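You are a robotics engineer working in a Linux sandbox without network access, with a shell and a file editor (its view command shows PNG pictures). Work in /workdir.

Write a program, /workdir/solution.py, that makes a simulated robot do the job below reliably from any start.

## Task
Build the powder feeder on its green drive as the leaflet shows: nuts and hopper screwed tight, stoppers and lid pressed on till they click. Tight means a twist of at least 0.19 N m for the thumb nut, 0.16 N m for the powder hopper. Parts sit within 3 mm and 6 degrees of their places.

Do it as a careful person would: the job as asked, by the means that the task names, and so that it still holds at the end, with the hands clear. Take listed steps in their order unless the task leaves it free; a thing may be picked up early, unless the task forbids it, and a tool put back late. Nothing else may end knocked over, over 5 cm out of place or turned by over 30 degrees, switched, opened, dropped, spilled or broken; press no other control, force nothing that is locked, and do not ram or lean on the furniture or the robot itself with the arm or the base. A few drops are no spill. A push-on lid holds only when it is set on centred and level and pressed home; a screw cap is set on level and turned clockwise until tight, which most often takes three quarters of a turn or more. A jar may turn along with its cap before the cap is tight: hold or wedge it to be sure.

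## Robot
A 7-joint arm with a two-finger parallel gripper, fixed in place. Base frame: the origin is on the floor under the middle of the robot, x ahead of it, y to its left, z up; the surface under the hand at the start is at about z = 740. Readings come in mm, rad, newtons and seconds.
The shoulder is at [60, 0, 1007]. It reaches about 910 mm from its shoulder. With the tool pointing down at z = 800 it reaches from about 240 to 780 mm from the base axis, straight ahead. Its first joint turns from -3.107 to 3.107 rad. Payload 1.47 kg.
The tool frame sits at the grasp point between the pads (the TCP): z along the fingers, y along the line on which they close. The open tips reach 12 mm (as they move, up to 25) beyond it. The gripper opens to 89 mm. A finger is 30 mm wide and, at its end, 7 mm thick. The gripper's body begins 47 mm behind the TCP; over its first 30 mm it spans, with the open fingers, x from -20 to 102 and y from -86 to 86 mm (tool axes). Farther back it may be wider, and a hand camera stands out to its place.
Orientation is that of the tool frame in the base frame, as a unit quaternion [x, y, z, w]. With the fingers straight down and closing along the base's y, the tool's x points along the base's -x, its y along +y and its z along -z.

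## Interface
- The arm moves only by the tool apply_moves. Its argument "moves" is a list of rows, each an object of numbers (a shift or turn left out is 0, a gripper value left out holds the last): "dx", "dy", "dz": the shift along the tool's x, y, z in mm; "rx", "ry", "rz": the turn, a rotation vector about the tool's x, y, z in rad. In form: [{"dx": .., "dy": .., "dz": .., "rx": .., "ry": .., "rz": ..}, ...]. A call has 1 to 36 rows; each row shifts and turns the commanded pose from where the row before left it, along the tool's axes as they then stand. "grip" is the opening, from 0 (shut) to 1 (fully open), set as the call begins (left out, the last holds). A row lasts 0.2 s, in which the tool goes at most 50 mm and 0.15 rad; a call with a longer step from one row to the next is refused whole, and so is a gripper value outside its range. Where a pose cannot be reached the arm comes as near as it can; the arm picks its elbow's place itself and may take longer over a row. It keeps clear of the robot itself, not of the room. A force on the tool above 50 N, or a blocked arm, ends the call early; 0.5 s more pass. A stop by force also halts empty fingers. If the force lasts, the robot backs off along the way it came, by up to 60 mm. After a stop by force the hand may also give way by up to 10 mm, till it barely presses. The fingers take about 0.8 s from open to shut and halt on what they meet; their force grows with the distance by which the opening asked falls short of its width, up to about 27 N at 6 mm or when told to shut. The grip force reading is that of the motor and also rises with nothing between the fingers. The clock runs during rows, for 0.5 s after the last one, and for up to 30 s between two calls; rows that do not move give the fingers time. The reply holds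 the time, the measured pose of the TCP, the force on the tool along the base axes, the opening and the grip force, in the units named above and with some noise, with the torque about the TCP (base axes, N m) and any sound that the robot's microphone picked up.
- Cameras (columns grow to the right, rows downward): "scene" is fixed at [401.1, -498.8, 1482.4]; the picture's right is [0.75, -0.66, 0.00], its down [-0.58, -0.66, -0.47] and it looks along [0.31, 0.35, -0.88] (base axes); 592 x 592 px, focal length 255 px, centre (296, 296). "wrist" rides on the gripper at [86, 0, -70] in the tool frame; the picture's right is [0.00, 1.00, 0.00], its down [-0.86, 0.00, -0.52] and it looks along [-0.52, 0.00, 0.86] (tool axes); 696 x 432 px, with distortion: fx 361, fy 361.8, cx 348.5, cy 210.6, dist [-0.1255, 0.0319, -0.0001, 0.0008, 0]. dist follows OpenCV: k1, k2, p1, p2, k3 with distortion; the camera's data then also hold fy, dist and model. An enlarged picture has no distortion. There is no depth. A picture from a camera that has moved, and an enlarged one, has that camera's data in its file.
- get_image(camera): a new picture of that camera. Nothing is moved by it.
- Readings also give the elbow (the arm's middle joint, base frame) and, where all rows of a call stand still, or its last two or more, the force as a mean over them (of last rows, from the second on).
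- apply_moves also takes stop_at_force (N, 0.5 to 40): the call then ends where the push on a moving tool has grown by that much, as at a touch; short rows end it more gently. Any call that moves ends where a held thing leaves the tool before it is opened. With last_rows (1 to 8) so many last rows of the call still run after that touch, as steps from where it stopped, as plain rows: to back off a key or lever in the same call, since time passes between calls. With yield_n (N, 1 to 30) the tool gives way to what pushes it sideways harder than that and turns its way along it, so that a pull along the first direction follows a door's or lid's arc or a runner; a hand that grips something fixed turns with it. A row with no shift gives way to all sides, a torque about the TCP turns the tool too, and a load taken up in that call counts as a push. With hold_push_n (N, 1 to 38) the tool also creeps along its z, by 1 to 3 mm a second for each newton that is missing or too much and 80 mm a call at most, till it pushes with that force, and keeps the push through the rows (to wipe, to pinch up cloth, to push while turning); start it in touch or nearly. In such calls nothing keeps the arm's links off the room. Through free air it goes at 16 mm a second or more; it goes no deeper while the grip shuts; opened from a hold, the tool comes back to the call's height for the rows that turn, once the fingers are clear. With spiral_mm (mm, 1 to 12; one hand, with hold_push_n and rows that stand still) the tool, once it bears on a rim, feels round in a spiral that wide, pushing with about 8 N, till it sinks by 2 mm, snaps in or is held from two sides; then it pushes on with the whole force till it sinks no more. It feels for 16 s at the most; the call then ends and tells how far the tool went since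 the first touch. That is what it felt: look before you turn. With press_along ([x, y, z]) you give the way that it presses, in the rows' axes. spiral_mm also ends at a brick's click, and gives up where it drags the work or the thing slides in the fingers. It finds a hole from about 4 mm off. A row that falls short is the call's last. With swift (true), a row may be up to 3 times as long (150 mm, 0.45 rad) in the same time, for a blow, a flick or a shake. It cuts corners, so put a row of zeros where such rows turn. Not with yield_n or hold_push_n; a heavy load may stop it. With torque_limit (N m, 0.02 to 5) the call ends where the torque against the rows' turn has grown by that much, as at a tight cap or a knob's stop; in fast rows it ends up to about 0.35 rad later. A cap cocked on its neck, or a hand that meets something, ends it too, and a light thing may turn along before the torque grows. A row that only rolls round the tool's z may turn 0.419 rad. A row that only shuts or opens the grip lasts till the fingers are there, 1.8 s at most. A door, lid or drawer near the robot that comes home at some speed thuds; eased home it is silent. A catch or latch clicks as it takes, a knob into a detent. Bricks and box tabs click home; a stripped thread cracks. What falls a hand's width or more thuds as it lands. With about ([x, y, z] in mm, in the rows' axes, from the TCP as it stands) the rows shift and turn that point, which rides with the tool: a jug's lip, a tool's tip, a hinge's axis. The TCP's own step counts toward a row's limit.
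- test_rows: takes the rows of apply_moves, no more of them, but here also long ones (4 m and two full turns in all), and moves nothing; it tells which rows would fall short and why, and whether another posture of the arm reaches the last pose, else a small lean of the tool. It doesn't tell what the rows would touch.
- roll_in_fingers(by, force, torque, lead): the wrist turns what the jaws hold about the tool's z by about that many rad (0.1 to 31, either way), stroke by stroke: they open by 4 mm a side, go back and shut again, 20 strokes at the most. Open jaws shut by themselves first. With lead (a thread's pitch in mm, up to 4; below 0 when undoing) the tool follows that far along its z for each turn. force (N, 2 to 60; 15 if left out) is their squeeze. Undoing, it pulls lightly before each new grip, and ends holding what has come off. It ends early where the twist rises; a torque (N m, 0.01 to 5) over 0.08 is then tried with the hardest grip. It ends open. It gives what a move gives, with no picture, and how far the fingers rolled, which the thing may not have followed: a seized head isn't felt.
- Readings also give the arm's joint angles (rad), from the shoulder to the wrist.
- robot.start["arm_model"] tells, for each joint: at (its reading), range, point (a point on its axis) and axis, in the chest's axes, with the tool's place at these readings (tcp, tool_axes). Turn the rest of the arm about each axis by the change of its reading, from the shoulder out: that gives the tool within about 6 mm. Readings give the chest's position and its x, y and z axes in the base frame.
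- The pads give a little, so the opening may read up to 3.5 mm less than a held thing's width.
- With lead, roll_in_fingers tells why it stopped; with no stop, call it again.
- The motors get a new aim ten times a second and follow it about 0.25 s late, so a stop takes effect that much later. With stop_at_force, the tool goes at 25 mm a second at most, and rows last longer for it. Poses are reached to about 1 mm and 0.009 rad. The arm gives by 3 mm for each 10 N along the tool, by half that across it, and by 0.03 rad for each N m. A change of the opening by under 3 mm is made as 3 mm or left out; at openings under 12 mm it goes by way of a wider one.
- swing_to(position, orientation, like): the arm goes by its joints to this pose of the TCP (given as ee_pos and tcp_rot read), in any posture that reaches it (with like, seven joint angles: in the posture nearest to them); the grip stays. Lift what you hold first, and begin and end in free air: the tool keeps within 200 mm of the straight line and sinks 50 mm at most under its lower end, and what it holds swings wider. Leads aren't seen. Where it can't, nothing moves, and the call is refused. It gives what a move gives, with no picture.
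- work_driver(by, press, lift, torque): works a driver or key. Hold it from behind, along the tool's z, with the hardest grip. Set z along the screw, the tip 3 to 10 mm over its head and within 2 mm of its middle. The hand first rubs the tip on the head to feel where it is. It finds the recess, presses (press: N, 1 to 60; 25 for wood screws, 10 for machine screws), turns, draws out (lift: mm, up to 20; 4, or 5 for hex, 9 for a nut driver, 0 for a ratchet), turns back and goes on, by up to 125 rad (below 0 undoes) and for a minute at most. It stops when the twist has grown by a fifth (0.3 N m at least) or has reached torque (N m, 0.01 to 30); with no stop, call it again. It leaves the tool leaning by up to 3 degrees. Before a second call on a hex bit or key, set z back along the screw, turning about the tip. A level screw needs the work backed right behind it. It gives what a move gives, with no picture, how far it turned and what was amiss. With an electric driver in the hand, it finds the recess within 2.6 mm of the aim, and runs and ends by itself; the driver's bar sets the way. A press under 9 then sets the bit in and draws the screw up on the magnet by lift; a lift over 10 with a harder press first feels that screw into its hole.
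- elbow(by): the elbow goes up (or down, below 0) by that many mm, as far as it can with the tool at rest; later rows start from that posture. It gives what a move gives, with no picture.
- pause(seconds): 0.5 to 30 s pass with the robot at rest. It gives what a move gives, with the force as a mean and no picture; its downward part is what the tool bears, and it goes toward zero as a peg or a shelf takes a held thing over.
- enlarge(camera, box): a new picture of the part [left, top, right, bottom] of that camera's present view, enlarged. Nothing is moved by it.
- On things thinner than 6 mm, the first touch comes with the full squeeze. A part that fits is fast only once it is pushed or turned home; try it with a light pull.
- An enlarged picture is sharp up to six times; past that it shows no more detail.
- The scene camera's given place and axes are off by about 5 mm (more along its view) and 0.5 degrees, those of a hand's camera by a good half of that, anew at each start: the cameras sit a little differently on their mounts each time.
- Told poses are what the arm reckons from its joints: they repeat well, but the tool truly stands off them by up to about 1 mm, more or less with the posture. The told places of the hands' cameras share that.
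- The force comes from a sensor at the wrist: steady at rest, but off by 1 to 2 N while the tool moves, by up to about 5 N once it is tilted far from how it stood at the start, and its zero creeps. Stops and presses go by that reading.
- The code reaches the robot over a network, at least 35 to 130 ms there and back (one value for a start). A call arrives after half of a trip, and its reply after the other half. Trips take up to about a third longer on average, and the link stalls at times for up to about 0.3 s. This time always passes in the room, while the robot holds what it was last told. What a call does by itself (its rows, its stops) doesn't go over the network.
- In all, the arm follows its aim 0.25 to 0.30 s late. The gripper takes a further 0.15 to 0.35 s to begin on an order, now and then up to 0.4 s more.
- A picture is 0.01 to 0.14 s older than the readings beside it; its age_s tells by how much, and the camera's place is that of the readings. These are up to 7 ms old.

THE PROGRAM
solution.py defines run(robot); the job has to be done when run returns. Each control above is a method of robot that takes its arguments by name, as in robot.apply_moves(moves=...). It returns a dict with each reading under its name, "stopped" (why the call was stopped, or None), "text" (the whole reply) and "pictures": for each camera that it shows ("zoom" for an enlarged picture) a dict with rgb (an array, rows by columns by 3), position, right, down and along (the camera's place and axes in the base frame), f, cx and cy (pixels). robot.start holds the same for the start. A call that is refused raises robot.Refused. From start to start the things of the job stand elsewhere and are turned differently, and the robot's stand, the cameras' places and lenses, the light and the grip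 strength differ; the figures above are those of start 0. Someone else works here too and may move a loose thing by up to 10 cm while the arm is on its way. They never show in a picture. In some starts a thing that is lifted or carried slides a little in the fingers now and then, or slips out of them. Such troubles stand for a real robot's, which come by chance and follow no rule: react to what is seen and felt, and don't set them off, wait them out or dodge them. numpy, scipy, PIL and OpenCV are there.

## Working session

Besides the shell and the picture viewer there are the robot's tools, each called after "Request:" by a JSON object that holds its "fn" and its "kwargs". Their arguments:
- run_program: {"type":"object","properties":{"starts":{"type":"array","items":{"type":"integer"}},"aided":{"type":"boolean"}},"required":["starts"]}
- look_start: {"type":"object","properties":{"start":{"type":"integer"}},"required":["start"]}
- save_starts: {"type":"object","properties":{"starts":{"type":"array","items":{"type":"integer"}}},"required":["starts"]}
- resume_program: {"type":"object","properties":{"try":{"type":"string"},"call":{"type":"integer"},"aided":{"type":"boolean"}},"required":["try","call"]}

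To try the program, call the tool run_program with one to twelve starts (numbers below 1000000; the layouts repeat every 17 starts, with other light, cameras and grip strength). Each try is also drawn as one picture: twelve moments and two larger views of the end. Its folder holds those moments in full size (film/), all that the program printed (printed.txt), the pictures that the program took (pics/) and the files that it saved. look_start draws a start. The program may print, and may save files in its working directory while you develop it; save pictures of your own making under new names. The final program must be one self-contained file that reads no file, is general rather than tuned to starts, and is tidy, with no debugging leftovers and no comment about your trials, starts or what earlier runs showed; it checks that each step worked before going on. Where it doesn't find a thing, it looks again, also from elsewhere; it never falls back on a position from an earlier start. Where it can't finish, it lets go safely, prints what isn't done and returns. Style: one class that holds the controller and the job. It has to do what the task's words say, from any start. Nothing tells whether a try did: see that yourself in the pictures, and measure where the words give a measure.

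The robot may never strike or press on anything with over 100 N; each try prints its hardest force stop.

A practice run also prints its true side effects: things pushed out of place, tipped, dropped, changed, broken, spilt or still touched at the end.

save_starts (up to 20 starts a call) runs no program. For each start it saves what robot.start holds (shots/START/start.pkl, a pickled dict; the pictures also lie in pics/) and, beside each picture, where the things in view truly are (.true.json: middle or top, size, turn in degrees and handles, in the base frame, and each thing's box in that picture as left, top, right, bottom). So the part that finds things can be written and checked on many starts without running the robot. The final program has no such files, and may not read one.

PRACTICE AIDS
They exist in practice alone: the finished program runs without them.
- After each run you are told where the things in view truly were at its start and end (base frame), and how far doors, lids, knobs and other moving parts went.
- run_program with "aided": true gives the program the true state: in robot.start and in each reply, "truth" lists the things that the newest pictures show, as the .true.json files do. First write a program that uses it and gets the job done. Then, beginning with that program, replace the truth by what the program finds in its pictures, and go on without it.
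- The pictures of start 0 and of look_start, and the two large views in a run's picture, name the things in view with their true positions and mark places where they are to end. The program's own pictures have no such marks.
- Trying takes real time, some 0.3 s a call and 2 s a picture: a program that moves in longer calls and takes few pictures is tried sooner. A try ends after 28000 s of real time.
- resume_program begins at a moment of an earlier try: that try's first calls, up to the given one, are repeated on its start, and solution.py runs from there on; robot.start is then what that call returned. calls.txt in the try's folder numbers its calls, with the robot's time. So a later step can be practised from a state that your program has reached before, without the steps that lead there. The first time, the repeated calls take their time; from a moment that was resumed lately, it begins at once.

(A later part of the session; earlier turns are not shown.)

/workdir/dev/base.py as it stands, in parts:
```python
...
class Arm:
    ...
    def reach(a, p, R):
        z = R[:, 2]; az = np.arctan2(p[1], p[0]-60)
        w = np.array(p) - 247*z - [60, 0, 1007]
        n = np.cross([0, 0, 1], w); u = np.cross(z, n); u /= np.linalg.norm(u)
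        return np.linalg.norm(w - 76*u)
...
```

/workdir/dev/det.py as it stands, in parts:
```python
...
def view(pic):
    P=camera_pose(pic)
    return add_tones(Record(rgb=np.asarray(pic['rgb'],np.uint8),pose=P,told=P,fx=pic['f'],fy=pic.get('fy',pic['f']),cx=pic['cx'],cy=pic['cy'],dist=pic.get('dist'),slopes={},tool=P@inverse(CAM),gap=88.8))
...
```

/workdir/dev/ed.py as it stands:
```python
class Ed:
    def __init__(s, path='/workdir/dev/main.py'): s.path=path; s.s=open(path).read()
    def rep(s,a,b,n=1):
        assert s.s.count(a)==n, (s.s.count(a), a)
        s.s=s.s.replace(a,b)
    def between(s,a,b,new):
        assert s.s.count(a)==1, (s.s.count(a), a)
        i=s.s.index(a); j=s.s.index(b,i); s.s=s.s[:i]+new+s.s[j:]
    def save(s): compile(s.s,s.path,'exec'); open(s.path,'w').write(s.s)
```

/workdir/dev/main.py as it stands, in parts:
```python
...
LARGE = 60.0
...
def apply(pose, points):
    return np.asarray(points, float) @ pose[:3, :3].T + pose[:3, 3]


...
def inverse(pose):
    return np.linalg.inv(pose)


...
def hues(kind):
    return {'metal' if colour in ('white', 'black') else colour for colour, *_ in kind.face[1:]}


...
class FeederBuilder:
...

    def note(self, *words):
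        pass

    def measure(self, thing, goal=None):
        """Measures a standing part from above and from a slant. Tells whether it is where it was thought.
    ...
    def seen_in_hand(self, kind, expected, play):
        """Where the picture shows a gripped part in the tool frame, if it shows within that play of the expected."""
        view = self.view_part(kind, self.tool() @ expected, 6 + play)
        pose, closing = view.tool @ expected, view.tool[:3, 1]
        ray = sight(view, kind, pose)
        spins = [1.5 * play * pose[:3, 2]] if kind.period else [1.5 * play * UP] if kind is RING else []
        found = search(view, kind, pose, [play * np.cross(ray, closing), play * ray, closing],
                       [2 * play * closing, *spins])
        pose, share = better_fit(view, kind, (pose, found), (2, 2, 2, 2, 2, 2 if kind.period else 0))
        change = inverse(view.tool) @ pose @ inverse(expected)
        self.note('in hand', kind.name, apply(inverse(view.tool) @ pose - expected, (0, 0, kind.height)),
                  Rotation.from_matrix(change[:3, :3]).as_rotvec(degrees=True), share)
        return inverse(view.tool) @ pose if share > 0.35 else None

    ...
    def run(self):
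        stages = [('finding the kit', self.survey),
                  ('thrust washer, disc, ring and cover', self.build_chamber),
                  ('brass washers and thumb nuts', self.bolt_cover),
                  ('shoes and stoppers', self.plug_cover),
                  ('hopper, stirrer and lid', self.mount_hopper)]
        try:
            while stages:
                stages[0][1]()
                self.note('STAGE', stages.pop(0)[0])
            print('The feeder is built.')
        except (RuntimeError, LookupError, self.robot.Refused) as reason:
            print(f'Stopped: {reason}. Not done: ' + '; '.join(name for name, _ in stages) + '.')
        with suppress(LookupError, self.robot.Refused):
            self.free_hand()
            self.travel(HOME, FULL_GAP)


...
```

Request:
{"fn": "run_program", "kwargs": {"starts": [205,207,213,214], "aided": true}}

```text
start 205: the program ran to its end; ended at 679 s after 284 calls; force stops 0; side effects: none; picture: runs/033_start205/film.png
truly, at the start (base frame, mm): white thrust washer middle [712.0, 85.0, 771.0], turned 90.0 degrees; metering disc middle [794.0, -360.0, 748.0], turned 89.0 degrees; chamber ring middle [770.0, -255.0, 753.0], turned 90.0 degrees; chamber cover middle [642.0, -271.0, 752.0], turned -83.0 degrees; brass washer middle [660.0, 80.0, 771.0], turned 90.0 degrees; brass washer middle [660.0, 130.0, 771.0], turned 90.0 degrees; spreader shoe middle [608.0, 80.0, 760.0], turned 90.0 degrees; suction shoe middle [608.0, 130.0, 760.0], turned 90.0 degrees; stirrer middle [785.0, 120.0, 795.0], turned 90.0 degrees; thumb nut middle [680.0, 181.0, 770.0], turned 91.0 degrees; thumb nut middle [660.0, 230.0, 770.0], turned 90.0 degrees; powder hopper middle [525.0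, -309.0, 788.0], turned -65.0 degrees; hopper lid middle [890.0, 183.0, 757.0], turned 60.0 degrees; locating pin middle [570.0, -511.0, 763.0], turned 90.0 degrees; brass bush middle [616.0, -511.0, 764.0], turned 90.0 degrees; locating pin middle [570.0, -557.0, 763.0], turned 90.0 degrees
truly, at the end (base frame, mm): metering disc middle [650.0, -80.0, 796.0], turned 85.0 degrees; chamber ring middle [650.0, -79.0, 793.0], turned 105.0 degrees; chamber cover middle [651.0, -80.0, 818.0], turned -90.0 degrees; brass washer middle [660.0, 80.0, 771.0], turned 90.0 degrees; brass washer middle [660.0, 130.0, 771.0], turned 90.0 degrees; spreader shoe middle [608.0, 80.0, 760.0], turned 90.0 degrees; suction shoe middle [608.0, 130.0, 760.0], turned 90.0 degrees; stirrer middle [785.0, 120.0, 795.0], turned 90.0 degrees; thumb nut middle [680.0, 181.0, 770.0], turned 91.0 degrees; thumb nut middle [660.0, 230.0, 770.0], turned 90.0 degrees; gas stopper middle [608.0, 180.0, 768.0], turned 90.0 degrees; outlet stopper middle [608.0, 230.0, 768.0], turned 90.0 degrees; powder hopper middle [525.0, -309.0, 788.0], turned -65.0 degrees; hopper lid middle [890.0, 183.0, 757.0], turned 60.0 degrees
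Looking again: the white thrust washer slipped out of the fingers.
Looking again: the metering disc slipped out of the fingers.
Looking again: the chamber ring slipped out of the fingers.
Looking again: the chamber cover slipped out of the fingers.
The feeder is built.

start 207: the program ran to its end; ended at 617 s after 258 calls; force stops 0; side effects: none; picture: runs/033_start207/film.png
truly, at the start (base frame, mm): white thrust washer middle [712.0, 85.0, 771.0], turned 90.0 degrees; metering disc middle [744.0, -383.0, 748.0], turned 105.0 degrees; chamber ring middle [744.0, -234.0, 753.0], turned 124.0 degrees; chamber cover middle [565.0, -255.0, 752.0], turned -62.0 degrees; brass washer middle [660.0, 80.0, 771.0], turned 90.0 degrees; brass washer middle [660.0, 130.0, 771.0], turned 90.0 degrees; spreader shoe middle [608.0, 80.0, 760.0], turned 90.0 degrees; suction shoe middle [608.0, 130.0, 760.0], turned 90.0 degrees; stirrer middle [785.0, 120.0, 795.0], turned 90.0 degrees; thumb nut middle [695.0, 181.0, 770.0], turned 103.0 degrees; thumb nut middle [675.0, 235.0, 770.0], turned 96.0 degrees; gas stopper middle [608.0, 180.0, 768.0], turned 90.0 degrees; outlet stopper middle [608.0, 230.0, 768.0], turned 90.0 degrees; powder hopper middle [554.0, -447.0, 788.0], turned -86.0 degrees; hopper lid middle [835.0, 229.0, 757.0], turned 52.0 degrees
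truly, at the end (base frame, mm): metering disc middle [650.0, -80.0, 796.0], turned -15.0 degrees; chamber ring middle [651.0, -79.0, 793.0], turned 119.0 degrees; chamber cover middle [650.0, -79.0, 818.0], turned -90.0 degrees; brass washer middle [660.0, 80.0, 771.0], turned 90.0 degrees; brass washer middle [660.0, 130.0, 771.0], turned 90.0 degrees; spreader shoe middle [608.0, 80.0, 760.0], turned 90.0 degrees; suction shoe middle [608.0, 130.0, 760.0], turned 90.0 degrees; stirrer middle [785.0, 120.0, 795.0], turned 90.0 degrees; thumb nut middle [695.0, 181.0, 770.0], turned 103.0 degrees; thumb nut middle [675.0, 235.0, 770.0], turned 96.0 degrees; gas stopper middle [608.0, 180.0, 768.0], turned 90.0 degrees; outlet stopper middle [608.0, 230.0, 768.0], turned 90.0 degrees; powder hopper middle [554.0, -447.0, 788.0], turned -86.0 degrees; hopper lid middle [835.0, 229.0, 757.0], turned 52.0 degrees
Looking again: the white thrust washer slipped out of the fingers.
Looking again: the metering disc slipped out of the fingers.
Looking again: the chamber ring slipped out of the fingers.
Looking again: the chamber cover slipped out of the fingers.
The feeder is built.

start 213: the program ran to its end; ended at 622 s after 261 calls; force stops 0; side effects: none; picture: runs/033_start213/film.png
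truly, at the start (base frame, mm): white thrust washer middle [712.0, 85.0, 771.0], turned 90.0 degrees; metering disc middle [749.0, -381.0, 748.0], turned 90.0 degrees; chamber ring middle [681.0, -243.0, 753.0], turned 100.0 degrees; chamber cover middle [522.0, -182.0, 752.0], turned -62.0 degrees; brass washer middle [660.0, 80.0, 771.0], turned 90.0 degrees; brass washer middle [660.0, 130.0, 771.0], turned 90.0 degrees; spreader shoe middle [608.0, 80.0, 760.0], turned 90.0 degrees; suction shoe middle [608.0, 130.0, 760.0], turned 90.0 degrees; stirrer middle [785.0, 120.0, 795.0], turned 90.0 degrees; thumb nut middle [660.0, 180.0, 770.0], turned 90.0 degrees; thumb nut middle [703.0, 229.0, 770.0], turned 85.0 degrees; gas stopper middle [608.0, 180.0, 768.0], turned 90.0 degrees; outlet stopper middle [608.0, 230.0, 768.0], turned 90.0 degrees; powder hopper middle [581.0, -440.0, 788.0], turned -107.0 degrees; hopper lid middle [793.0, 251.0, 757.0], turned 90.0 degrees
truly, at the end (base frame, mm): metering disc middle [650.0, -80.0, 796.0], turned 97.0 degrees; chamber ring middle [651.0, -80.0, 793.0], turned 162.0 degrees; chamber cover middle [650.0, -80.0, 818.0], turned -90.0 degrees; brass washer middle [660.0, 80.0, 771.0], turned 90.0 degrees; brass washer middle [660.0, 130.0, 771.0], turned 90.0 degrees; spreader shoe middle [608.0, 80.0, 760.0], turned 90.0 degrees; suction shoe middle [608.0, 130.0, 760.0], turned 90.0 degrees; stirrer middle [785.0, 120.0, 795.0], turned 90.0 degrees; thumb nut middle [660.0, 180.0, 770.0], turned 90.0 degrees; thumb nut middle [703.0, 229.0, 770.0], turned 85.0 degrees; gas stopper middle [608.0, 180.0, 768.0], turned 90.0 degrees; outlet stopper middle [608.0, 230.0, 768.0], turned 90.0 degrees; powder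 hopper middle [581.0, -440.0, 788.0], turned -107.0 degrees; hopper lid middle [793.0, 251.0, 757.0], turned 90.0 degrees
Looking again: the white thrust washer slipped out of the fingers.
Looking again: the metering disc slipped out of the fingers.
Looking again: the chamber ring slipped out of the fingers.
Looking again: the chamber cover slipped out of the fingers.
The feeder is built.

start 214: the program ran to its end; ended at 551 s after 224 calls; force stops 0; side effects: none; picture: runs/033_start214/film.png
truly, at the start (base frame, mm): white thrust washer middle [712.0, 85.0, 771.0], turned 90.0 degrees; metering disc middle [772.0, -412.0, 748.0], turned 102.0 degrees; chamber ring middle [746.0, -187.0, 753.0], turned 85.0 degrees; chamber cover middle [585.0, -302.0, 752.0], turned -81.0 degrees; brass washer middle [660.0, 80.0, 771.0], turned 90.0 degrees; brass washer middle [660.0, 130.0, 771.0], turned 90.0 degrees; spreader shoe middle [608.0, 80.0, 760.0], turned 90.0 degrees; suction shoe middle [608.0, 130.0, 760.0], turned 90.0 degrees; stirrer middle [785.0, 120.0, 795.0], turned 90.0 degrees; thumb nut middle [701.0, 183.0, 770.0], turned 91.0 degrees; thumb nut middle [647.0, 222.0, 770.0], turned 108.0 degrees; gas stopper middle [608.0, 180.0, 768.0], turned 90.0 degrees; outlet stopper middle [608.0, 230.0, 768.0], turned 90.0 degrees; powder hopper middle [629.0, -445.0, 788.0], turned -91.0 degrees; hopper lid middle [862.0, 233.0, 757.0], turned 111.0 degrees; locating pin middle [570.0, -511.0, 763.0], turned 90.0 degrees
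truly, at the end (base frame, mm): metering disc middle [650.0, -80.0, 796.0], turned 95.0 degrees; chamber ring middle [651.0, -79.0, 793.0], turned 74.0 degrees; chamber cover middle [650.0, -80.0, 818.0], turned -90.0 degrees; brass washer middle [660.0, 80.0, 771.0], turned 90.0 degrees; brass washer middle [660.0, 130.0, 771.0], turned 90.0 degrees; spreader shoe middle [608.0, 80.0, 760.0], turned 90.0 degrees; suction shoe middle [608.0, 130.0, 760.0], turned 90.0 degrees; stirrer middle [785.0, 120.0, 795.0], turned 90.0 degrees; thumb nut middle [701.0, 183.0, 770.0], turned 91.0 degrees; thumb nut middle [647.0, 222.0, 770.0], turned 108.0 degrees; gas stopper middle [608.0, 180.0, 768.0], turned 90.0 degrees; outlet stopper middle [608.0, 230.0, 768.0], turned 90.0 degrees; powder hopper middle [629.0, -445.0, 788.0], turned -91.0 degrees; hopper lid middle [862.0, 233.0, 757.0], turned 111.0 degrees
Looking again: the white thrust washer slipped out of the fingers.
Looking again: the metering disc slipped out of the fingers.
Looking again: the chamber ring slipped out of the fingers.
Looking again: the chamber cover slipped out of the fingers.
The feeder is built.
```

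```bash
cd /workdir; cat > dev/final.py <<'EOF'
"""Builds the final solution.py from dev/main.py: takes out the note hooks."""
import ast
src = open('/workdir/dev/main.py').read()
src = src.replace("self.note('STAGE', stages.pop(0)[0])", "stages.pop(0)")
src = src.replace("        change = inverse(view.tool) @ pose @ inverse(expected)\n", "")
src = src.replace("    def note(self, *words):\n        pass\n\n", "")
drop = set()
for node in ast.walk(ast.parse(src)):
    if isinstance(node, ast.Expr) and isinstance(node.value, ast.Call) and getattr(node.value.func, 'attr', '') == 'note':
        drop |= set(range(node.lineno, node.end_lineno + 1))
out = ''.join(l for i, l in enumerate(src.splitlines(True), 1) if i not in drop)
compile(out, 'solution.py', 'exec')
assert 'note' not in out
open('/workdir/solution.py', 'w').write(out)
print(len(out.splitlines()), 'lines; longest', max(map(len, out.splitlines())))
EOF
python3 dev/final.py; python3 -m pyflakes solution.py 2>&1 | head; python3 -m pycodestyle --max-line-length=120 solution.py 2>&1 | head; awk 'length>120{print FILENAME": "FNR": "length}' solution.py; dev/sum 033_start205 | grep -E "RESULT|inspect|FORCED" ; dev/sum 033_start207 | grep -E "RESULT|inspect|FORCED"
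```

```text
1749 lines; longest 122
python3.13: No module named pyflakes
python3.13: No module named pycodestyle
solution.py: 709: 121
solution.py: 866: 121
solution.py: 1041: 122
FORCED DROP white thrust washer 0.39 [699.8 52.9 881.9]
inspect white thrust washer [694.76 33.25 741.9 ] 0.64 27.26 0.8
RESULT ok white thrust washer 1 160.2
FORCED DROP metering disc 0.48 [ 737. -254.2 892.1]
inspect metering disc [ 735.48 -244.85 774.68] 0.17 123.73 0.7
RESULT ok metering disc 1 128.7
FORCED DROP chamber ring 0.54 [ 679.5 -136.4 896.2]
inspect chamber ring [ 722.44 -166.33 774.18] 27.8 -39.43 0.85
RESULT ok chamber ring 1 148.6
FORCED DROP chamber cover 0.54 [ 662. -174.3 890.5]
inspect chamber cover [ 692.89 -234.55 773.94] 13.84 -90.04 0.76
RESULT ok chamber cover 1 148.9
FORCED DROP white thrust washer 0.93 [650.7 -78.4 881.6]
inspect white thrust washer [650.4 -78.4 786.39] 0.31 -39.16 0.58
RESULT ok white thrust washer 1 68.1
FORCED DROP metering disc 0.63 [ 680.7 -179.2 891.7]
inspect metering disc [ 668.54 -313.06 753.09] 7.07 -34.44 0.67
RESULT ok metering disc 1 129.3
FORCED DROP chamber ring 0.56 [ 701.1 -100. 896.2]
inspect chamber ring [653.7 -83.24 780.08] 13.36 -166.67 0.19
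inspect chamber ring [ 678.78 -148.94 786.35] 30.75 -58.33 0.83
RESULT ok chamber ring 1 159.6
FORCED DROP chamber cover 0.55 [ 622.6 -163.3 890.1]
inspect chamber cover [ 544.52 -163.35 752.24] 0.2 141.93 0.86
RESULT ok chamber cover 1 166.4
```

```bash
cd /workdir; ls pics | head -50; ls runs/031_start198 | head -20; ls runs/031_start198/pics | head; ls runs/031_start198/film; head -5 runs/031_start198/calls.txt
```

```text
a.png
b.png
o785.png
o790.png
o795.png
calls.txt
film
film.png
log.txt
pics
printed.txt
solution.py
state_brass.pkl
state_finding.pkl
state_hopper.pkl
state_locate131.pkl
state_locate169.pkl
state_locate17.pkl
state_locate33.pkl
state_mishap112.pkl
state_mishap150.pkl
state_pick131.pkl
state_pick169.pkl
state_pick196.pkl
state_pick215.pkl
000_scene.json
000_scene.png
000_wrist.json
000_wrist.png
004_wrist.json
004_wrist.png
006_wrist.json
006_wrist.png
009_wrist.json
009_wrist.png
00_0s.png
01_24s.png
02_111s.png
03_144s.png
04_209s.png
05_259s.png
06_420s.png
07_527s.png
08_876s.png
09_1140s.png
10_1504s.png
11_1508s.png
1 3.5 s swing_to
2 5.7 s apply_moves
3 5.8 s get_image
4 8.4 s apply_moves
5 8.5 s get_image
```

```bash
cd /workdir; grep -l KEYS runs/*/log.txt | head; grep -h KEYS runs/*/log.txt | head -2; sed -n '709p;866p;1041p' solution.py; grep -h roll_in runs/031_start198/log.txt | cut -c1-420 | head -20
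```

```text
    return middle + np.arange(reach.min() - 20, reach.max() + 20, 12)[:, None] * along, normal * np.sign(normal @ middle)
        """What a pose costs for leaving the arm nearly stretched or the wrist nearly straight; infinite out of reach."""
            if other is not thing and other.pose is not None and (hues(other.kind) & hues(thing.kind) or not thing.upset):
  #261 roll_in_fingers {'by': 30, 'force': 15, 'torque': 0.1, 'lead': 1.0} t 630.2 [650.5 -18.9 852. ] F [ 0.5 -0.7 -0.1] Mz 0.0 gap 38.0 q3/7 -0.51 2.93 mean force: [0.48, -0.68, -0.07] | fingers rolled: 18.85 | strokes: 7
  #266 roll_in_fingers {'by': 14.68, 'force': 15, 'torque': 0.1, 'lead': 1.0} t 688.4 [649.7 -18.7 850. ] F [ 0.7 -0.8  0.1] Mz 0.0 gap 38.0 q3/7 -0.36 1.98 mean force: [0.78, -0.74, 0.09] | fingers rolled: 14.678 | strokes: 6
  #294 roll_in_fingers {'by': 30, 'force': 15, 'torque': 0.25, 'lead': 1.0} t 804.4 [ 649.6 -140.9  851.9] F [ 0.8 -0.3  0.2] Mz -0.01 gap 37.6 q3/7 -0.62 2.88 mean force: [0.78, -0.42, 0.12] | fingers rolled: 18.85 | strokes: 7
  #299 roll_in_fingers {'by': 24.37, 'force': 15, 'torque': 0.25, 'lead': 1.0} t 875.6 [ 650.2 -140.8  848.9] F [ 1.2 -0.6  0.3] Mz -0.01 gap 37.2 q3/7 -0.63 2.89 mean force: [1.09, -0.68, 0.22] | fingers rolled: 18.85 | strokes: 7
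  #307 roll_in_fingers {'by': 6.89, 'force': 15, 'torque': 0.25, 'lead': 1.0} t 901.1 [ 650.  -141.1  847.9] F [ 1.2 -0.7  0.4] Mz -0.01 gap 37.6 q3/7 -0.3 1.24 mean force: [1.32, -0.79, 0.39] | fingers rolled: 1.885 | strokes: 3 | stopped: the twist at the wrist rose to the torque asked for
  #317 roll_in_fingers {'by': 7.81, 'force': 15, 'torque': 0.25, 'lead': 1.0} t 940.3 [650.1 -18.7 848.9] F [ 1.2 -0.8  0.1] Mz 0.01 gap 37.6 q3/7 -0.16 0.9 mean force: [1.23, -0.82, 0.24] | fingers rolled: 3.979 | strokes: 4 | stopped: the twist at the wrist rose to the torque asked for
  #331 roll_in_fingers {'by': 5.0, 'force': 15, 'torque': 0.25, 'lead': 1.0} t 968.4 [ 649.9 -140.6  848.3] F [ 1.1 -0.8  0.2] Mz 0.0 gap 37.6 q3/7 -0.13 0.3 mean force: [1.15, -0.75, 0.34] | fingers rolled: 0.297 | strokes: 2 | stopped: the twist at the wrist rose to the torque asked for
  #462 roll_in_fingers {'by': 12.99, 'force': 15, 'torque': 0.25, 'lead': 2.0} t 1354.8 [666.  -80.2 908.8] F [1.7 0.  0.6] Mz 0.0 gap 67.6 q3/7 -0.03 -0.06 mean force: [2.06, -0.14, 0.58] | fingers rolled: 12.427 | strokes: 7 | stopped: the twist at the wrist rose to the torque asked for
```

```bash
cd /workdir/dev; cat > t1.py <<'EOF'
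from ed import Ed
e = Ed()
e.rep("""    return middle + np.arange(reach.min() - 20, reach.max() + 20, 12)[:, None] * along, normal * np.sign(normal @ middle)
""", """    steps = np.arange(reach.min() - 20, reach.max() + 20, 12)[:, None]
    return middle + steps * along, normal * np.sign(normal @ middle)
""")
e.rep('"""What a pose costs for leaving the arm nearly stretched or the wrist nearly straight; infinite out of reach."""',
      '"""What a pose costs if the arm is nearly stretched or the wrist nearly straight; infinite out of reach."""')
e.rep("""            if other is not thing and other.pose is not None and (hues(other.kind) & hues(thing.kind) or not thing.upset):
                local = apply(inverse(other.pose), point)
                shell = other.kind.shell[other.kind.shell[:, 2] >= 0, :2]
                if -45 < local[2] < other.kind.face[0] + (-1 if thing.upset and other.kind.size > LARGE else 30) and (
                        ((local[:2] > shell.min(0)) & (local[:2] < shell.max(0))).all() if other.kind.keyed
                        else np.linalg.norm(local[:2]) < np.linalg.norm(shell, axis=1).max() + 3):
                    return False
""", """            if other is thing or other.pose is None or thing.upset and not hues(other.kind) & hues(thing.kind):
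                continue
            local = apply(inverse(other.pose), point)
            shell = other.kind.shell[other.kind.shell[:, 2] >= 0, :2]
            ceiling = other.kind.face[0] + (-1 if thing.upset and other.kind.size > LARGE else 30)
            within = (((local[:2] > shell.min(0)) & (local[:2] < shell.max(0))).all() if other.kind.keyed
                      else np.linalg.norm(local[:2]) < np.linalg.norm(shell, axis=1).max() + 3)
            if within and -45 < local[2] < ceiling:
                return False
""")
e.rep("except (RuntimeError, LookupError, self.robot.Refused) as reason:", "except (RuntimeError, LookupError, ValueError, self.robot.Refused) as reason:")
e.save()
EOF
./py t1.py; cd ..; python3 dev/final.py; cat > /tmp/unused.py <<'EOF'
import ast,collections
src=open('/workdir/solution.py').read(); t=ast.parse(src)
names=collections.Counter()
for n in ast.walk(t):
    if isinstance(n,ast.Name) and isinstance(n.ctx,ast.Load): names[n.id]+=1
    if isinstance(n,ast.Attribute) and isinstance(n.ctx,ast.Load): names[n.attr]+=1
for n in ast.walk(t):
    if isinstance(n,ast.FunctionDef):
        if not names[n.name] and not n.name.startswith('__'): print('unused def',n.name)
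        loads={m.id for m in ast.walk(n) if isinstance(m,ast.Name) and isinstance(m.ctx,ast.Load)}
        for m in ast.walk(n):
            if isinstance(m,ast.Name) and isinstance(m.ctx,ast.Store) and m.id not in loads and m.id!='_': print('unused local',n.name,m.id)
        for a in n.args.args:
            if a.arg not in loads: print('unused arg',n.name,a.arg)
    if isinstance(n,ast.Attribute) and isinstance(n.ctx,ast.Store) and not names[n.attr]: print('unused attr',n.attr)
for n in t.body:
    if isinstance(n,ast.Assign):
        for m in ast.walk(n.targets[0]):
            if isinstance(m,ast.Name) and not names[m.id]: print('unused const',m.id)
    if isinstance(n,(ast.Import,ast.ImportFrom)):
        for a in n.names:
            if not names[a.asname or a.name]: print('unused import',a.name)
for n in ast.walk(t):
    if isinstance(n,ast.Call) and getattr(n.func,'id','')=='Record':
        for k in n.keywords:
            if k.arg and not names[k.arg]: print('unused field',k.arg)
EOF
python3 /tmp/unused.py
```

```text
1752 lines; longest 120
unused arg opening self
unused arg rise self
unused arg hover self
```

Request:
{"fn": "run_program", "kwargs": {"starts": [300,301,302,303,304,305,306,307,308,309,310,311], "aided": false}}

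```text
start 300: the program ran to its end; ended at 1195 s after 451 calls; force stops 0; side effects: none; picture: runs/034_start300/film.png
truly, at the start (base frame, mm): white thrust washer middle [712.0, 85.0, 771.0], turned 90.0 degrees; metering disc middle [836.0, -381.0, 748.0], turned 75.0 degrees; chamber ring middle [700.0, -270.0, 753.0], turned 65.0 degrees; chamber cover middle [515.0, -224.0, 752.0], turned -95.0 degrees; brass washer middle [660.0, 80.0, 771.0], turned 90.0 degrees; brass washer middle [660.0, 130.0, 771.0], turned 90.0 degrees; spreader shoe middle [608.0, 80.0, 760.0], turned 90.0 degrees; suction shoe middle [608.0, 130.0, 760.0], turned 90.0 degrees; stirrer middle [785.0, 120.0, 795.0], turned 90.0 degrees; thumb nut middle [691.0, 183.0, 770.0], turned 66.0 degrees; thumb nut middle [675.0, 232.0, 770.0], turned 89.0 degrees; gas stopper middle [608.0, 180.0, 768.0], turned 90.0 degrees; outlet stopper middle [608.0, 230.0, 768.0], turned 90.0 degrees; powder hopper middle [636.0, -399.0, 788.0], turned -69.0 degrees; hopper lid middle [774.0, 221.0, 757.0], turned 112.0 degrees
truly, at the end (base frame, mm): chamber cover middle [651.0, -80.0, 818.0], turned -90.0 degrees; brass washer middle [650.0, -141.0, 816.0], turned 63.0 degrees; brass washer middle [650.0, -19.0, 816.0], turned 70.0 degrees; spreader shoe middle [625.0, -63.0, 812.0], turned 20.0 degrees; suction shoe middle [625.0, -97.0, 812.0], turned 80.0 degrees; thumb nut middle [650.0, -19.0, 826.0], turned 45.0 degrees; thumb nut middle [650.0, -141.0, 826.0], turned -79.0 degrees; gas stopper middle [614.0, -22.0, 820.0], turned 81.0 degrees; outlet stopper middle [614.0, -138.0, 820.0], turned 60.0 degrees; powder hopper middle [667.0, -80.0,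 864.0], turned -40.0 degrees; hopper lid middle [667.0, -81.0, 921.0], turned 92.0 degrees
The feeder is built.

start 301: the program ran to its end; ended at 1202 s after 454 calls; force stops 0; side effects: none; picture: runs/034_start301/film.png
truly, at the start (base frame, mm): white thrust washer middle [712.0, 85.0, 771.0], turned 90.0 degrees; metering disc middle [656.0, -292.0, 748.0], turned 86.0 degrees; chamber ring middle [788.0, -147.0, 753.0], turned 112.0 degrees; chamber cover middle [519.0, -283.0, 752.0], turned -114.0 degrees; brass washer middle [660.0, 80.0, 771.0], turned 90.0 degrees; spreader shoe middle [608.0, 80.0, 760.0], turned 90.0 degrees; suction shoe middle [608.0, 130.0, 760.0], turned 90.0 degrees; stirrer middle [785.0, 120.0, 795.0], turned 90.0 degrees; thumb nut middle [675.0, 176.0, 770.0], turned 92.0 degrees; thumb nut middle [698.0, 239.0, 770.0], turned 88.0 degrees; gas stopper middle [608.0, 180.0, 768.0], turned 90.0 degrees; outlet stopper middle [608.0, 230.0, 768.0], turned 90.0 degrees; powder hopper middle [605.0, -431.0, 788.0], turned -129.0 degrees; hopper lid middle [831.0, 226.0, 757.0], turned 92.0 degrees
truly, at the end (base frame, mm): chamber cover middle [651.0, -80.0, 818.0], turned -90.0 degrees; brass washer middle [650.0, -141.0, 816.0], turned 65.0 degrees; brass washer middle [651.0, -18.0, 816.0], turned 69.0 degrees; spreader shoe middle [625.0, -63.0, 812.0], turned 120.0 degrees; suction shoe middle [625.0, -97.0, 812.0], turned 80.0 degrees; thumb nut middle [650.0, -19.0, 826.0], turned 75.0 degrees; thumb nut middle [650.0, -141.0, 826.0], turned -87.0 degrees; gas stopper middle [614.0, -22.0, 820.0], turned 80.0 degrees; outlet stopper middle [614.0, -138.0, 820.0], turned 60.0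 degrees; powder hopper middle [667.0, -80.0, 864.0], turned -91.0 degrees; hopper lid middle [667.0, -80.0, 922.0], turned 72.0 degrees
The feeder is built.

start 302: the program ran to its end; ended at 1698 s after 658 calls; force stops 0; side effects: none; picture: runs/034_start302/film.png
truly, at the start (base frame, mm): white thrust washer middle [712.0, 85.0, 771.0], turned 90.0 degrees; metering disc middle [730.0, -390.0, 748.0], turned 106.0 degrees; chamber ring middle [769.0, -165.0, 753.0], turned 58.0 degrees; chamber cover middle [526.0, -186.0, 752.0], turned -95.0 degrees; brass washer middle [660.0, 80.0, 771.0], turned 90.0 degrees; brass washer middle [660.0, 130.0, 771.0], turned 90.0 degrees; spreader shoe middle [608.0, 80.0, 760.0], turned 90.0 degrees; suction shoe middle [608.0, 130.0, 760.0], turned 90.0 degrees; stirrer middle [785.0, 120.0, 795.0], turned 90.0 degrees; thumb nut middle [698.0, 159.0, 770.0], turned 97.0 degrees; thumb nut middle [661.0, 231.0, 770.0], turned 96.0 degrees; gas stopper middle [608.0, 180.0, 768.0], turned 90.0 degrees; outlet stopper middle [608.0, 230.0, 768.0], turned 90.0 degrees; powder hopper middle [570.0, -329.0, 788.0], turned -119.0 degrees; hopper lid middle [654.0, 298.0, 757.0], turned 90.0 degrees
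truly, at the end (base frame, mm): chamber ring middle [650.0, -80.0, 793.0], turned 46.0 degrees; chamber cover middle [650.0, -79.0, 818.0], turned -90.0 degrees; brass washer middle [651.0, -141.0, 816.0], turned 64.0 degrees; brass washer middle [650.0, -19.0, 816.0], turned 68.0 degrees; spreader shoe middle [625.0, -62.0, 812.0], turned 109.0 degrees; suction shoe middle [625.0, -96.0, 812.0], turned 80.0 degrees; thumb nut middle [650.0, -141.0, 826.0], turned -78.0 degrees; thumb nut middle [650.0, -19.0, 826.0], turned 90.0 degrees; gas stopper middle [614.0, -21.0, 820.0], turned 79.0 degrees; outlet stopper middle [613.0, -137.0, 820.0], turned 60.0 degrees; powder hopper middle [666.0, -80.0, 864.0], turned -94.0 degrees; hopper lid middle [667.0, -79.0, 922.0], turned 59.0 degrees
Looking again: the metering disc slipped out of the fingers.
Looking again: the fingers missed the chamber ring.
Looking again: the thumb nut slipped out of the fingers.
Looking again: the fingers met something on their way round the thumb nut.
Looking again: the fingers met something on their way round the thumb nut.
Looking again: the fingers could not get round the thumb nut.
The feeder is built.

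start 303: the program ran to its end; ended at 1187 s after 443 calls; force stops 0; side effects: none; picture: runs/034_start303/film.png
truly, at the start (base frame, mm): white thrust washer middle [712.0, 85.0, 771.0], turned 90.0 degrees; metering disc middle [828.0, -375.0, 748.0], turned 126.0 degrees; chamber ring middle [748.0, -200.0, 753.0], turned 86.0 degrees; chamber cover middle [498.0, -268.0, 752.0], turned -51.0 degrees; brass washer middle [660.0, 80.0, 771.0], turned 90.0 degrees; brass washer middle [660.0, 130.0, 771.0], turned 90.0 degrees; spreader shoe middle [608.0, 80.0, 760.0], turned 90.0 degrees; suction shoe middle [608.0, 130.0, 760.0], turned 90.0 degrees; stirrer middle [785.0, 120.0, 795.0], turned 90.0 degrees; thumb nut middle [697.0, 166.0, 770.0], turned 93.0 degrees; thumb nut middle [646.0, 173.0, 770.0], turned 72.0 degrees; gas stopper middle [608.0, 180.0, 768.0], turned 90.0 degrees; outlet stopper middle [608.0, 230.0, 768.0], turned 90.0 degrees; powder hopper middle [645.0, -324.0, 788.0], turned -67.0 degrees; hopper lid middle [853.0, 217.0, 757.0], turned 78.0 degrees
truly, at the end (base frame, mm): chamber cover middle [650.0, -80.0, 818.0], turned -90.0 degrees; brass washer middle [650.0, -141.0, 816.0], turned 54.0 degrees; brass washer middle [651.0, -19.0, 816.0], turned 103.0 degrees; spreader shoe middle [624.0, -63.0, 812.0], turned -2.0 degrees; suction shoe middle [624.0, -97.0, 812.0], turned 80.0 degrees; thumb nut middle [650.0, -19.0, 826.0], turned 73.0 degrees; thumb nut middle [650.0, -141.0, 826.0], turned -104.0 degrees; gas stopper middle [613.0, -22.0, 820.0], turned 80.0 degrees; outlet stopper middle [613.0, -138.0, 820.0], turned 60.0 degrees; powder hopper middle [666.0, -80.0, 864.0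], turned -40.0 degrees; hopper lid middle [666.0, -81.0, 921.0], turned 58.0 degrees
The feeder is built.

start 304: the program ran to its end; ended at 1184 s after 455 calls; force stops 0; side effects: none; picture: runs/034_start304/film.png
truly, at the start (base frame, mm): white thrust washer middle [712.0, 85.0, 771.0], turned 90.0 degrees; metering disc middle [739.0, -430.0, 748.0], turned 73.0 degrees; chamber ring middle [716.0, -293.0, 753.0], turned 116.0 degrees; chamber cover middle [547.0, -252.0, 752.0], turned -82.0 degrees; brass washer middle [660.0, 80.0, 771.0], turned 90.0 degrees; brass washer middle [660.0, 130.0, 771.0], turned 90.0 degrees; spreader shoe middle [608.0, 80.0, 760.0], turned 90.0 degrees; suction shoe middle [608.0, 130.0, 760.0], turned 90.0 degrees; stirrer middle [785.0, 120.0, 795.0], turned 90.0 degrees; thumb nut middle [644.0, 173.0, 770.0], turned 95.0 degrees; thumb nut middle [688.0, 221.0, 770.0], turned 64.0 degrees; gas stopper middle [608.0, 180.0, 768.0], turned 90.0 degrees; outlet stopper middle [608.0, 230.0, 768.0], turned 90.0 degrees; powder hopper middle [510.0, -394.0, 788.0], turned -60.0 degrees; hopper lid middle [778.0, 245.0, 757.0], turned 121.0 degrees
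truly, at the end (base frame, mm): chamber ring middle [651.0, -80.0, 793.0], turned 97.0 degrees; chamber cover middle [650.0, -79.0, 818.0], turned -90.0 degrees; brass washer middle [650.0, -141.0, 816.0], turned 62.0 degrees; brass washer middle [650.0, -19.0, 816.0], turned 114.0 degrees; spreader shoe middle [623.0, -63.0, 812.0], turned 20.0 degrees; suction shoe middle [624.0, -97.0, 812.0], turned 81.0 degrees; thumb nut middle [650.0, -141.0, 826.0], turned 33.0 degrees; thumb nut middle [650.0, -19.0, 826.0], turned 50.0 degrees; gas stopper middle [612.0, -22.0, 820.0], turned 81.0 degrees; outlet stopper middle [613.0, -138.0, 820.0], turned 60.0 degrees; powder hopper middle [666.0, -79.0, 864.0], turned -19.0 degrees; hopper lid middle [666.0, -79.0, 921.0], turned 102.0 degrees
The feeder is built.

start 305: the program ran to its end; ended at 1226 s after 455 calls; force stops 0; side effects: none; picture: runs/034_start305/film.png
truly, at the start (base frame, mm): white thrust washer middle [712.0, 85.0, 771.0], turned 90.0 degrees; metering disc middle [779.0, -374.0, 748.0], turned 88.0 degrees; chamber ring middle [774.0, -209.0, 753.0], turned 62.0 degrees; chamber cover middle [576.0, -273.0, 752.0], turned -61.0 degrees; brass washer middle [660.0, 80.0, 771.0], turned 90.0 degrees; brass washer middle [660.0, 130.0, 771.0], turned 90.0 degrees; spreader shoe middle [608.0, 80.0, 760.0], turned 90.0 degrees; suction shoe middle [608.0, 130.0, 760.0], turned 90.0 degrees; stirrer middle [785.0, 120.0, 795.0], turned 90.0 degrees; thumb nut middle [685.0, 185.0, 770.0], turned 92.0 degrees; thumb nut middle [684.0, 230.0, 770.0], turned 111.0 degrees; gas stopper middle [608.0, 180.0, 768.0], turned 90.0 degrees; outlet stopper middle [608.0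, 230.0, 768.0], turned 90.0 degrees; powder hopper middle [684.0, -438.0, 788.0], turned -80.0 degrees; hopper lid middle [796.0, 198.0, 757.0], turned 74.0 degrees
truly, at the end (base frame, mm): chamber ring middle [650.0, -80.0, 793.0], turned 52.0 degrees; chamber cover middle [650.0, -79.0, 818.0], turned -90.0 degrees; brass washer middle [650.0, -141.0, 816.0], turned 66.0 degrees; brass washer middle [651.0, -19.0, 816.0], turned 74.0 degrees; spreader shoe middle [625.0, -62.0, 812.0], turned 130.0 degrees; suction shoe middle [624.0, -96.0, 812.0], turned 80.0 degrees; thumb nut middle [650.0, -19.0, 826.0], turned 48.0 degrees; thumb nut middle [650.0, -141.0, 826.0], turned 49.0 degrees; gas stopper middle [613.0, -21.0, 820.0], turned 80.0 degrees; outlet stopper middle [613.0, -137.0, 820.0], turned 60.0 degrees; powder hopper middle [666.0, -79.0, 864.0], turned -52.0 degrees; hopper lid middle [667.0, -79.0, 922.0], turned 54.0 degrees
The feeder is built.

start 306: the program ran to its end; ended at 1220 s after 477 calls; force stops 0; side effects: none; picture: runs/034_start306/film.png
truly, at the start (base frame, mm): white thrust washer middle [712.0, 85.0, 771.0], turned 90.0 degrees; metering disc middle [776.0, -376.0, 748.0], turned 104.0 degrees; chamber ring middle [716.0, -252.0, 753.0], turned 110.0 degrees; chamber cover middle [575.0, -285.0, 752.0], turned -81.0 degrees; brass washer middle [660.0, 80.0, 771.0], turned 90.0 degrees; brass washer middle [660.0, 130.0, 771.0], turned 90.0 degrees; spreader shoe middle [608.0, 80.0, 760.0], turned 90.0 degrees; suction shoe middle [608.0, 130.0, 760.0], turned 90.0 degrees; stirrer middle [785.0, 120.0, 795.0], turned 90.0 degrees; thumb nut middle [702.0, 187.0, 770.0], turned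 90.0 degrees; thumb nut middle [655.0, 199.0, 770.0], turned 98.0 degrees; gas stopper middle [608.0, 180.0, 768.0], turned 90.0 degrees; outlet stopper middle [608.0, 230.0, 768.0], turned 90.0 degrees; powder hopper middle [550.0, -454.0, 788.0], turned -87.0 degrees; hopper lid middle [891.0, 184.0, 757.0], turned 69.0 degrees
truly, at the end (base frame, mm): chamber ring middle [651.0, -80.0, 793.0], turned 110.0 degrees; chamber cover middle [650.0, -80.0, 818.0], turned -90.0 degrees; brass washer middle [650.0, -141.0, 816.0], turned 70.0 degrees; brass washer middle [650.0, -19.0, 816.0], turned 70.0 degrees; spreader shoe middle [625.0, -63.0, 812.0], turned 19.0 degrees; suction shoe middle [625.0, -96.0, 812.0], turned 80.0 degrees; thumb nut middle [650.0, -19.0, 826.0], turned 59.0 degrees; thumb nut middle [650.0, -141.0, 826.0], turned -58.0 degrees; gas stopper middle [614.0, -22.0, 820.0], turned 80.0 degrees; outlet stopper middle [613.0, -138.0, 820.0], turned 60.0 degrees; powder hopper middle [666.0, -80.0, 864.0], turned -52.0 degrees; hopper lid middle [666.0, -80.0, 921.0], turned 89.0 degrees
Looking again: the fingers met something on their way round the thumb nut.
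Looking again: the stirrer does not seem to sit right.
The feeder is built.

start 307: the program ran to its end; ended at 1268 s after 477 calls; force stops 0; side effects: none; picture: runs/034_start307/film.png
truly, at the start (base frame, mm): white thrust washer middle [712.0, 85.0, 771.0], turned 90.0 degrees; metering disc middle [794.0, -360.0, 748.0], turned 89.0 degrees; chamber ring middle [770.0, -255.0, 753.0], turned 90.0 degrees; chamber cover middle [642.0, -271.0, 752.0], turned -83.0 degrees; brass washer middle [660.0, 80.0, 771.0], turned 90.0 degrees; brass washer middle [660.0, 130.0, 771.0], turned 90.0 degrees; spreader shoe middle [608.0, 80.0, 760.0], turned 90.0 degrees; suction shoe middle [608.0, 130.0, 760.0], turned 90.0 degrees; stirrer middle [785.0, 120.0, 795.0], turned 90.0 degrees; thumb nut middle [680.0, 181.0, 770.0], turned 91.0 degrees; thumb nut middle [660.0, 230.0, 770.0], turned 90.0 degrees; gas stopper middle [608.0, 180.0, 768.0], turned 90.0 degrees; outlet stopper middle [608.0, 230.0, 768.0], turned 90.0 degrees; powder hopper middle [525.0, -309.0, 788.0], turned -65.0 degrees; hopper lid middle [890.0, 183.0, 757.0], turned 60.0 degrees
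truly, at the end (base frame, mm): chamber ring middle [651.0, -80.0, 793.0], turned 60.0 degrees; chamber cover middle [650.0, -80.0, 818.0], turned -90.0 degrees; brass washer middle [650.0, -141.0, 816.0], turned 58.0 degrees; brass washer middle [651.0, -19.0, 816.0], turned 71.0 degrees; spreader shoe middle [624.0, -63.0, 812.0], turned 19.0 degrees; suction shoe middle [625.0, -97.0, 812.0], turned 80.0 degrees; thumb nut middle [650.0, -19.0, 826.0], turned 64.0 degrees; thumb nut middle [650.0, -141.0, 826.0], turned -79.0 degrees; gas stopper middle [613.0, -22.0, 820.0], turned 79.0 degrees; outlet stopper middle [613.0, -138.0, 820.0], turned 60.0 degrees; powder hopper middle [666.0, -80.0, 864.0], turned -40.0 degrees; hopper lid middle [666.0, -80.0, 922.0], turned 60.0 degrees
Looking again: the powder hopper slipped out of the fingers.
The feeder is built.

start 308: the program ran to its end; ended at 1185 s after 453 calls; force stops 0; side effects: none; picture: runs/034_start308/film.png
truly, at the start (base frame, mm): white thrust washer middle [712.0, 85.0, 771.0], turned 90.0 degrees; metering disc middle [801.0, -395.0, 748.0], turned 75.0 degrees; chamber ring middle [761.0, -212.0, 753.0], turned 76.0 degrees; chamber cover middle [599.0, -285.0, 752.0], turned -108.0 degrees; brass washer middle [660.0, 80.0, 771.0], turned 90.0 degrees; brass washer middle [660.0, 130.0, 771.0], turned 90.0 degrees; spreader shoe middle [608.0, 80.0, 760.0], turned 90.0 degrees; suction shoe middle [608.0, 130.0, 760.0], turned 90.0 degrees; stirrer middle [785.0, 120.0, 795.0], turned 90.0 degrees; thumb nut middle [698.0, 183.0, 770.0], turned 86.0 degrees; thumb nut middle [680.0, 240.0, 770.0], turned 85.0 degrees; gas stopper middle [608.0,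 180.0, 768.0], turned 90.0 degrees; outlet stopper middle [608.0, 230.0, 768.0], turned 90.0 degrees; powder hopper middle [555.0, -444.0, 788.0], turned -129.0 degrees; hopper lid middle [765.0, 245.0, 757.0], turned 96.0 degrees
truly, at the end (base frame, mm): chamber ring middle [650.0, -80.0, 793.0], turned 95.0 degrees; chamber cover middle [651.0, -80.0, 818.0], turned -90.0 degrees; brass washer middle [650.0, -140.0, 816.0], turned 60.0 degrees; brass washer middle [650.0, -19.0, 816.0], turned 69.0 degrees; spreader shoe middle [625.0, -64.0, 812.0], turned 20.0 degrees; suction shoe middle [625.0, -97.0, 812.0], turned 80.0 degrees; thumb nut middle [650.0, -19.0, 826.0], turned 59.0 degrees; thumb nut middle [650.0, -141.0, 826.0], turned -65.0 degrees; gas stopper middle [614.0, -22.0, 820.0], turned 80.0 degrees; outlet stopper middle [614.0, -138.0, 820.0], turned 61.0 degrees; powder hopper middle [667.0, -80.0, 864.0], turned -93.0 degrees; hopper lid middle [667.0, -80.0, 922.0], turned 76.0 degrees
The feeder is built.

start 309: the program ran to its end; ended at 1271 s after 491 calls; force stops 0; side effects: none; picture: runs/034_start309/film.png
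truly, at the start (base frame, mm): white thrust washer middle [712.0, 85.0, 771.0], turned 90.0 degrees; metering disc middle [744.0, -383.0, 748.0], turned 105.0 degrees; chamber ring middle [744.0, -234.0, 753.0], turned 124.0 degrees; chamber cover middle [565.0, -255.0, 752.0], turned -62.0 degrees; brass washer middle [660.0, 80.0, 771.0], turned 90.0 degrees; brass washer middle [660.0, 130.0, 771.0], turned 90.0 degrees; spreader shoe middle [608.0, 80.0, 760.0], turned 90.0 degrees; suction shoe middle [608.0, 130.0, 760.0], turned 90.0 degrees; stirrer middle [785.0, 120.0, 795.0], turned 90.0 degrees; thumb nut middle [695.0, 181.0, 770.0], turned 103.0 degrees; thumb nut middle [675.0, 235.0, 770.0], turned 96.0 degrees; gas stopper middle [608.0, 180.0, 768.0], turned 90.0 degrees; outlet stopper middle [608.0, 230.0, 768.0], turned 90.0 degrees; powder hopper middle [554.0, -447.0, 788.0], turned -86.0 degrees; hopper lid middle [835.0, 229.0, 757.0], turned 52.0 degrees
truly, at the end (base frame, mm): chamber ring middle [649.0, -80.0, 793.0], turned 93.0 degrees; chamber cover middle [651.0, -80.0, 818.0], turned -90.0 degrees; brass washer middle [651.0, -141.0, 816.0], turned 65.0 degrees; brass washer middle [651.0, -18.0, 816.0], turned 69.0 degrees; spreader shoe middle [625.0, -63.0, 812.0], turned 109.0 degrees; suction shoe middle [625.0, -98.0, 812.0], turned 80.0 degrees; thumb nut middle [650.0, -19.0, 826.0], turned 78.0 degrees; thumb nut middle [650.0, -141.0, 826.0], turned -82.0 degrees; gas stopper middle [614.0, -22.0, 820.0], turned 86.0 degrees; outlet stopper middle [614.0, -138.0, 820.0], turned 59.0 degrees; powder hopper middle [667.0, -80.0, 864.0], turned -49.0 degrees; hopper lid middle [667.0, -80.0, 922.0], turned 32.0 degrees
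Looking again: the fingers missed the chamber cover.
The feeder is built.

start 310: the program ran to its end; ended at 1293 s after 485 calls; force stops 0; side effects: none; picture: runs/034_start310/film.png
truly, at the start (base frame, mm): white thrust washer middle [712.0, 85.0, 771.0], turned 90.0 degrees; metering disc middle [791.0, -411.0, 748.0], turned 90.0 degrees; chamber ring middle [756.0, -239.0, 753.0], turned 65.0 degrees; chamber cover middle [546.0, -252.0, 752.0], turned -59.0 degrees; brass washer middle [660.0, 130.0, 771.0], turned 90.0 degrees; spreader shoe middle [608.0, 80.0, 760.0], turned 90.0 degrees; suction shoe middle [608.0, 130.0, 760.0], turned 90.0 degrees; stirrer middle [785.0, 120.0, 795.0], turned 90.0 degrees; thumb nut middle [698.0, 186.0, 770.0], turned 103.0 degrees; thumb nut middle [650.0, 168.0, 770.0], turned 93.0 degrees; gas stopper middle [608.0, 180.0, 768.0], turned 90.0 degrees; outlet stopper middle [608.0, 230.0, 768.0], turned 90.0 degrees; powder hopper middle [680.0, -369.0, 788.0], turned -73.0 degrees; hopper lid middle [803.0, 230.0, 757.0], turned 70.0 degrees
truly, at the end (base frame, mm): chamber ring middle [651.0, -80.0, 793.0], turned 105.0 degrees; chamber cover middle [650.0, -79.0, 818.0], turned -90.0 degrees; brass washer middle [651.0, -141.0, 816.0], turned 70.0 degrees; brass washer middle [650.0, -19.0, 816.0], turned 134.0 degrees; spreader shoe middle [625.0, -62.0, 812.0], turned 19.0 degrees; suction shoe middle [625.0, -96.0, 812.0], turned 80.0 degrees; thumb nut middle [650.0, -19.0, 826.0], turned 73.0 degrees; thumb nut middle [650.0, -141.0, 826.0], turned -70.0 degrees; gas stopper middle [614.0, -21.0, 820.0], turned 80.0 degrees; outlet stopper middle [613.0, -137.0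, 820.0], turned 59.0 degrees; powder hopper middle [666.0, -80.0, 864.0], turned -46.0 degrees; hopper lid middle [666.0, -79.0, 922.0], turned 49.0 degrees
Looking again: the powder hopper is not where it was seen.
The feeder is built.

start 311: the program ran to its end; ended at 1241 s after 474 calls; force stops 0; side effects: none; picture: runs/034_start311/film.png
truly, at the start (base frame, mm): metering disc middle [751.0, -379.0, 748.0], turned 65.0 degrees; chamber ring middle [705.0, -218.0, 753.0], turned 116.0 degrees; chamber cover middle [531.0, -225.0, 752.0], turned -123.0 degrees; brass washer middle [660.0, 130.0, 771.0], turned 90.0 degrees; spreader shoe middle [608.0, 80.0, 760.0], turned 90.0 degrees; suction shoe middle [608.0, 130.0, 760.0], turned 90.0 degrees; stirrer middle [785.0, 120.0, 795.0], turned 90.0 degrees; thumb nut middle [668.0, 168.0, 770.0], turned 83.0 degrees; thumb nut middle [679.0, 216.0, 770.0], turned 93.0 degrees; gas stopper middle [608.0, 180.0, 768.0], turned 90.0 degrees; outlet stopper middle [608.0, 230.0, 768.0], turned 90.0 degrees; powder hopper middle [634.0, -417.0, 788.0], turned -109.0 degrees; hopper lid middle [764.0, 249.0, 757.0], turned 79.0 degrees
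truly, at the end (base frame, mm): chamber ring middle [651.0, -80.0, 793.0], turned 92.0 degrees; chamber cover middle [651.0, -80.0, 818.0], turned -90.0 degrees; brass washer middle [650.0, -141.0, 816.0], turned 71.0 degrees; brass washer middle [650.0, -19.0, 816.0], turned 36.0 degrees; spreader shoe middle [625.0, -62.0, 813.0], turned 110.0 degrees; suction shoe middle [625.0, -96.0, 813.0], turned 79.0 degrees; thumb nut middle [650.0, -141.0, 826.0], turned -74.0 degrees; thumb nut middle [650.0, -19.0, 827.0], turned -148.0 degrees; gas stopper middle [614.0, -22.0, 821.0], turned 80.0 degrees; outlet stopper middle [614.0, -138.0, 820.0], turned 60.0 degrees; powder hopper middle [667.0, -80.0, 864.0], turned -89.0 degrees; hopper lid middle [666.0, -80.0, 922.0], turned 59.0 degrees
Looking again: the chamber ring slipped out of the fingers.
The feeder is built.
```

```bash
cd /workdir; cp solution.py dev/final_034.py; ls runs/034_start311 runs/034_start311/film; grep -n -E "roll|pause" runs/034_start311/calls.txt; cat runs/034_start311/printed.txt; ls runs/034_start311/pics | wc -l; ls runs/034_start311/pics | tail -8
```

```text
runs/034_start311:
calls.txt
film
film.png
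pics
printed.txt
solution.py

runs/034_start311/film:
00_0s.png
01_24s.png
02_77s.png
03_131s.png
04_169s.png
05_211s.png
06_303s.png
07_375s.png
08_518s.png
09_755s.png
10_959s.png
11_1241s.png
219:219 517.6 s roll_in_fingers
224:224 575.8 s roll_in_fingers
253:253 681.7 s roll_in_fingers
261:261 755.1 s roll_in_fingers
268:268 778.9 s roll_in_fingers
279:279 818.7 s roll_in_fingers
289:289 841.4 s roll_in_fingers
417:417 1121.1 s roll_in_fingers
Looking again: the chamber ring slipped out of the fingers.
The feeder is built.
250
499_zoom.json
499_zoom.png
502_zoom.json
502_zoom.png
507_zoom.json
507_zoom.png
514_zoom.json
514_zoom.png
```

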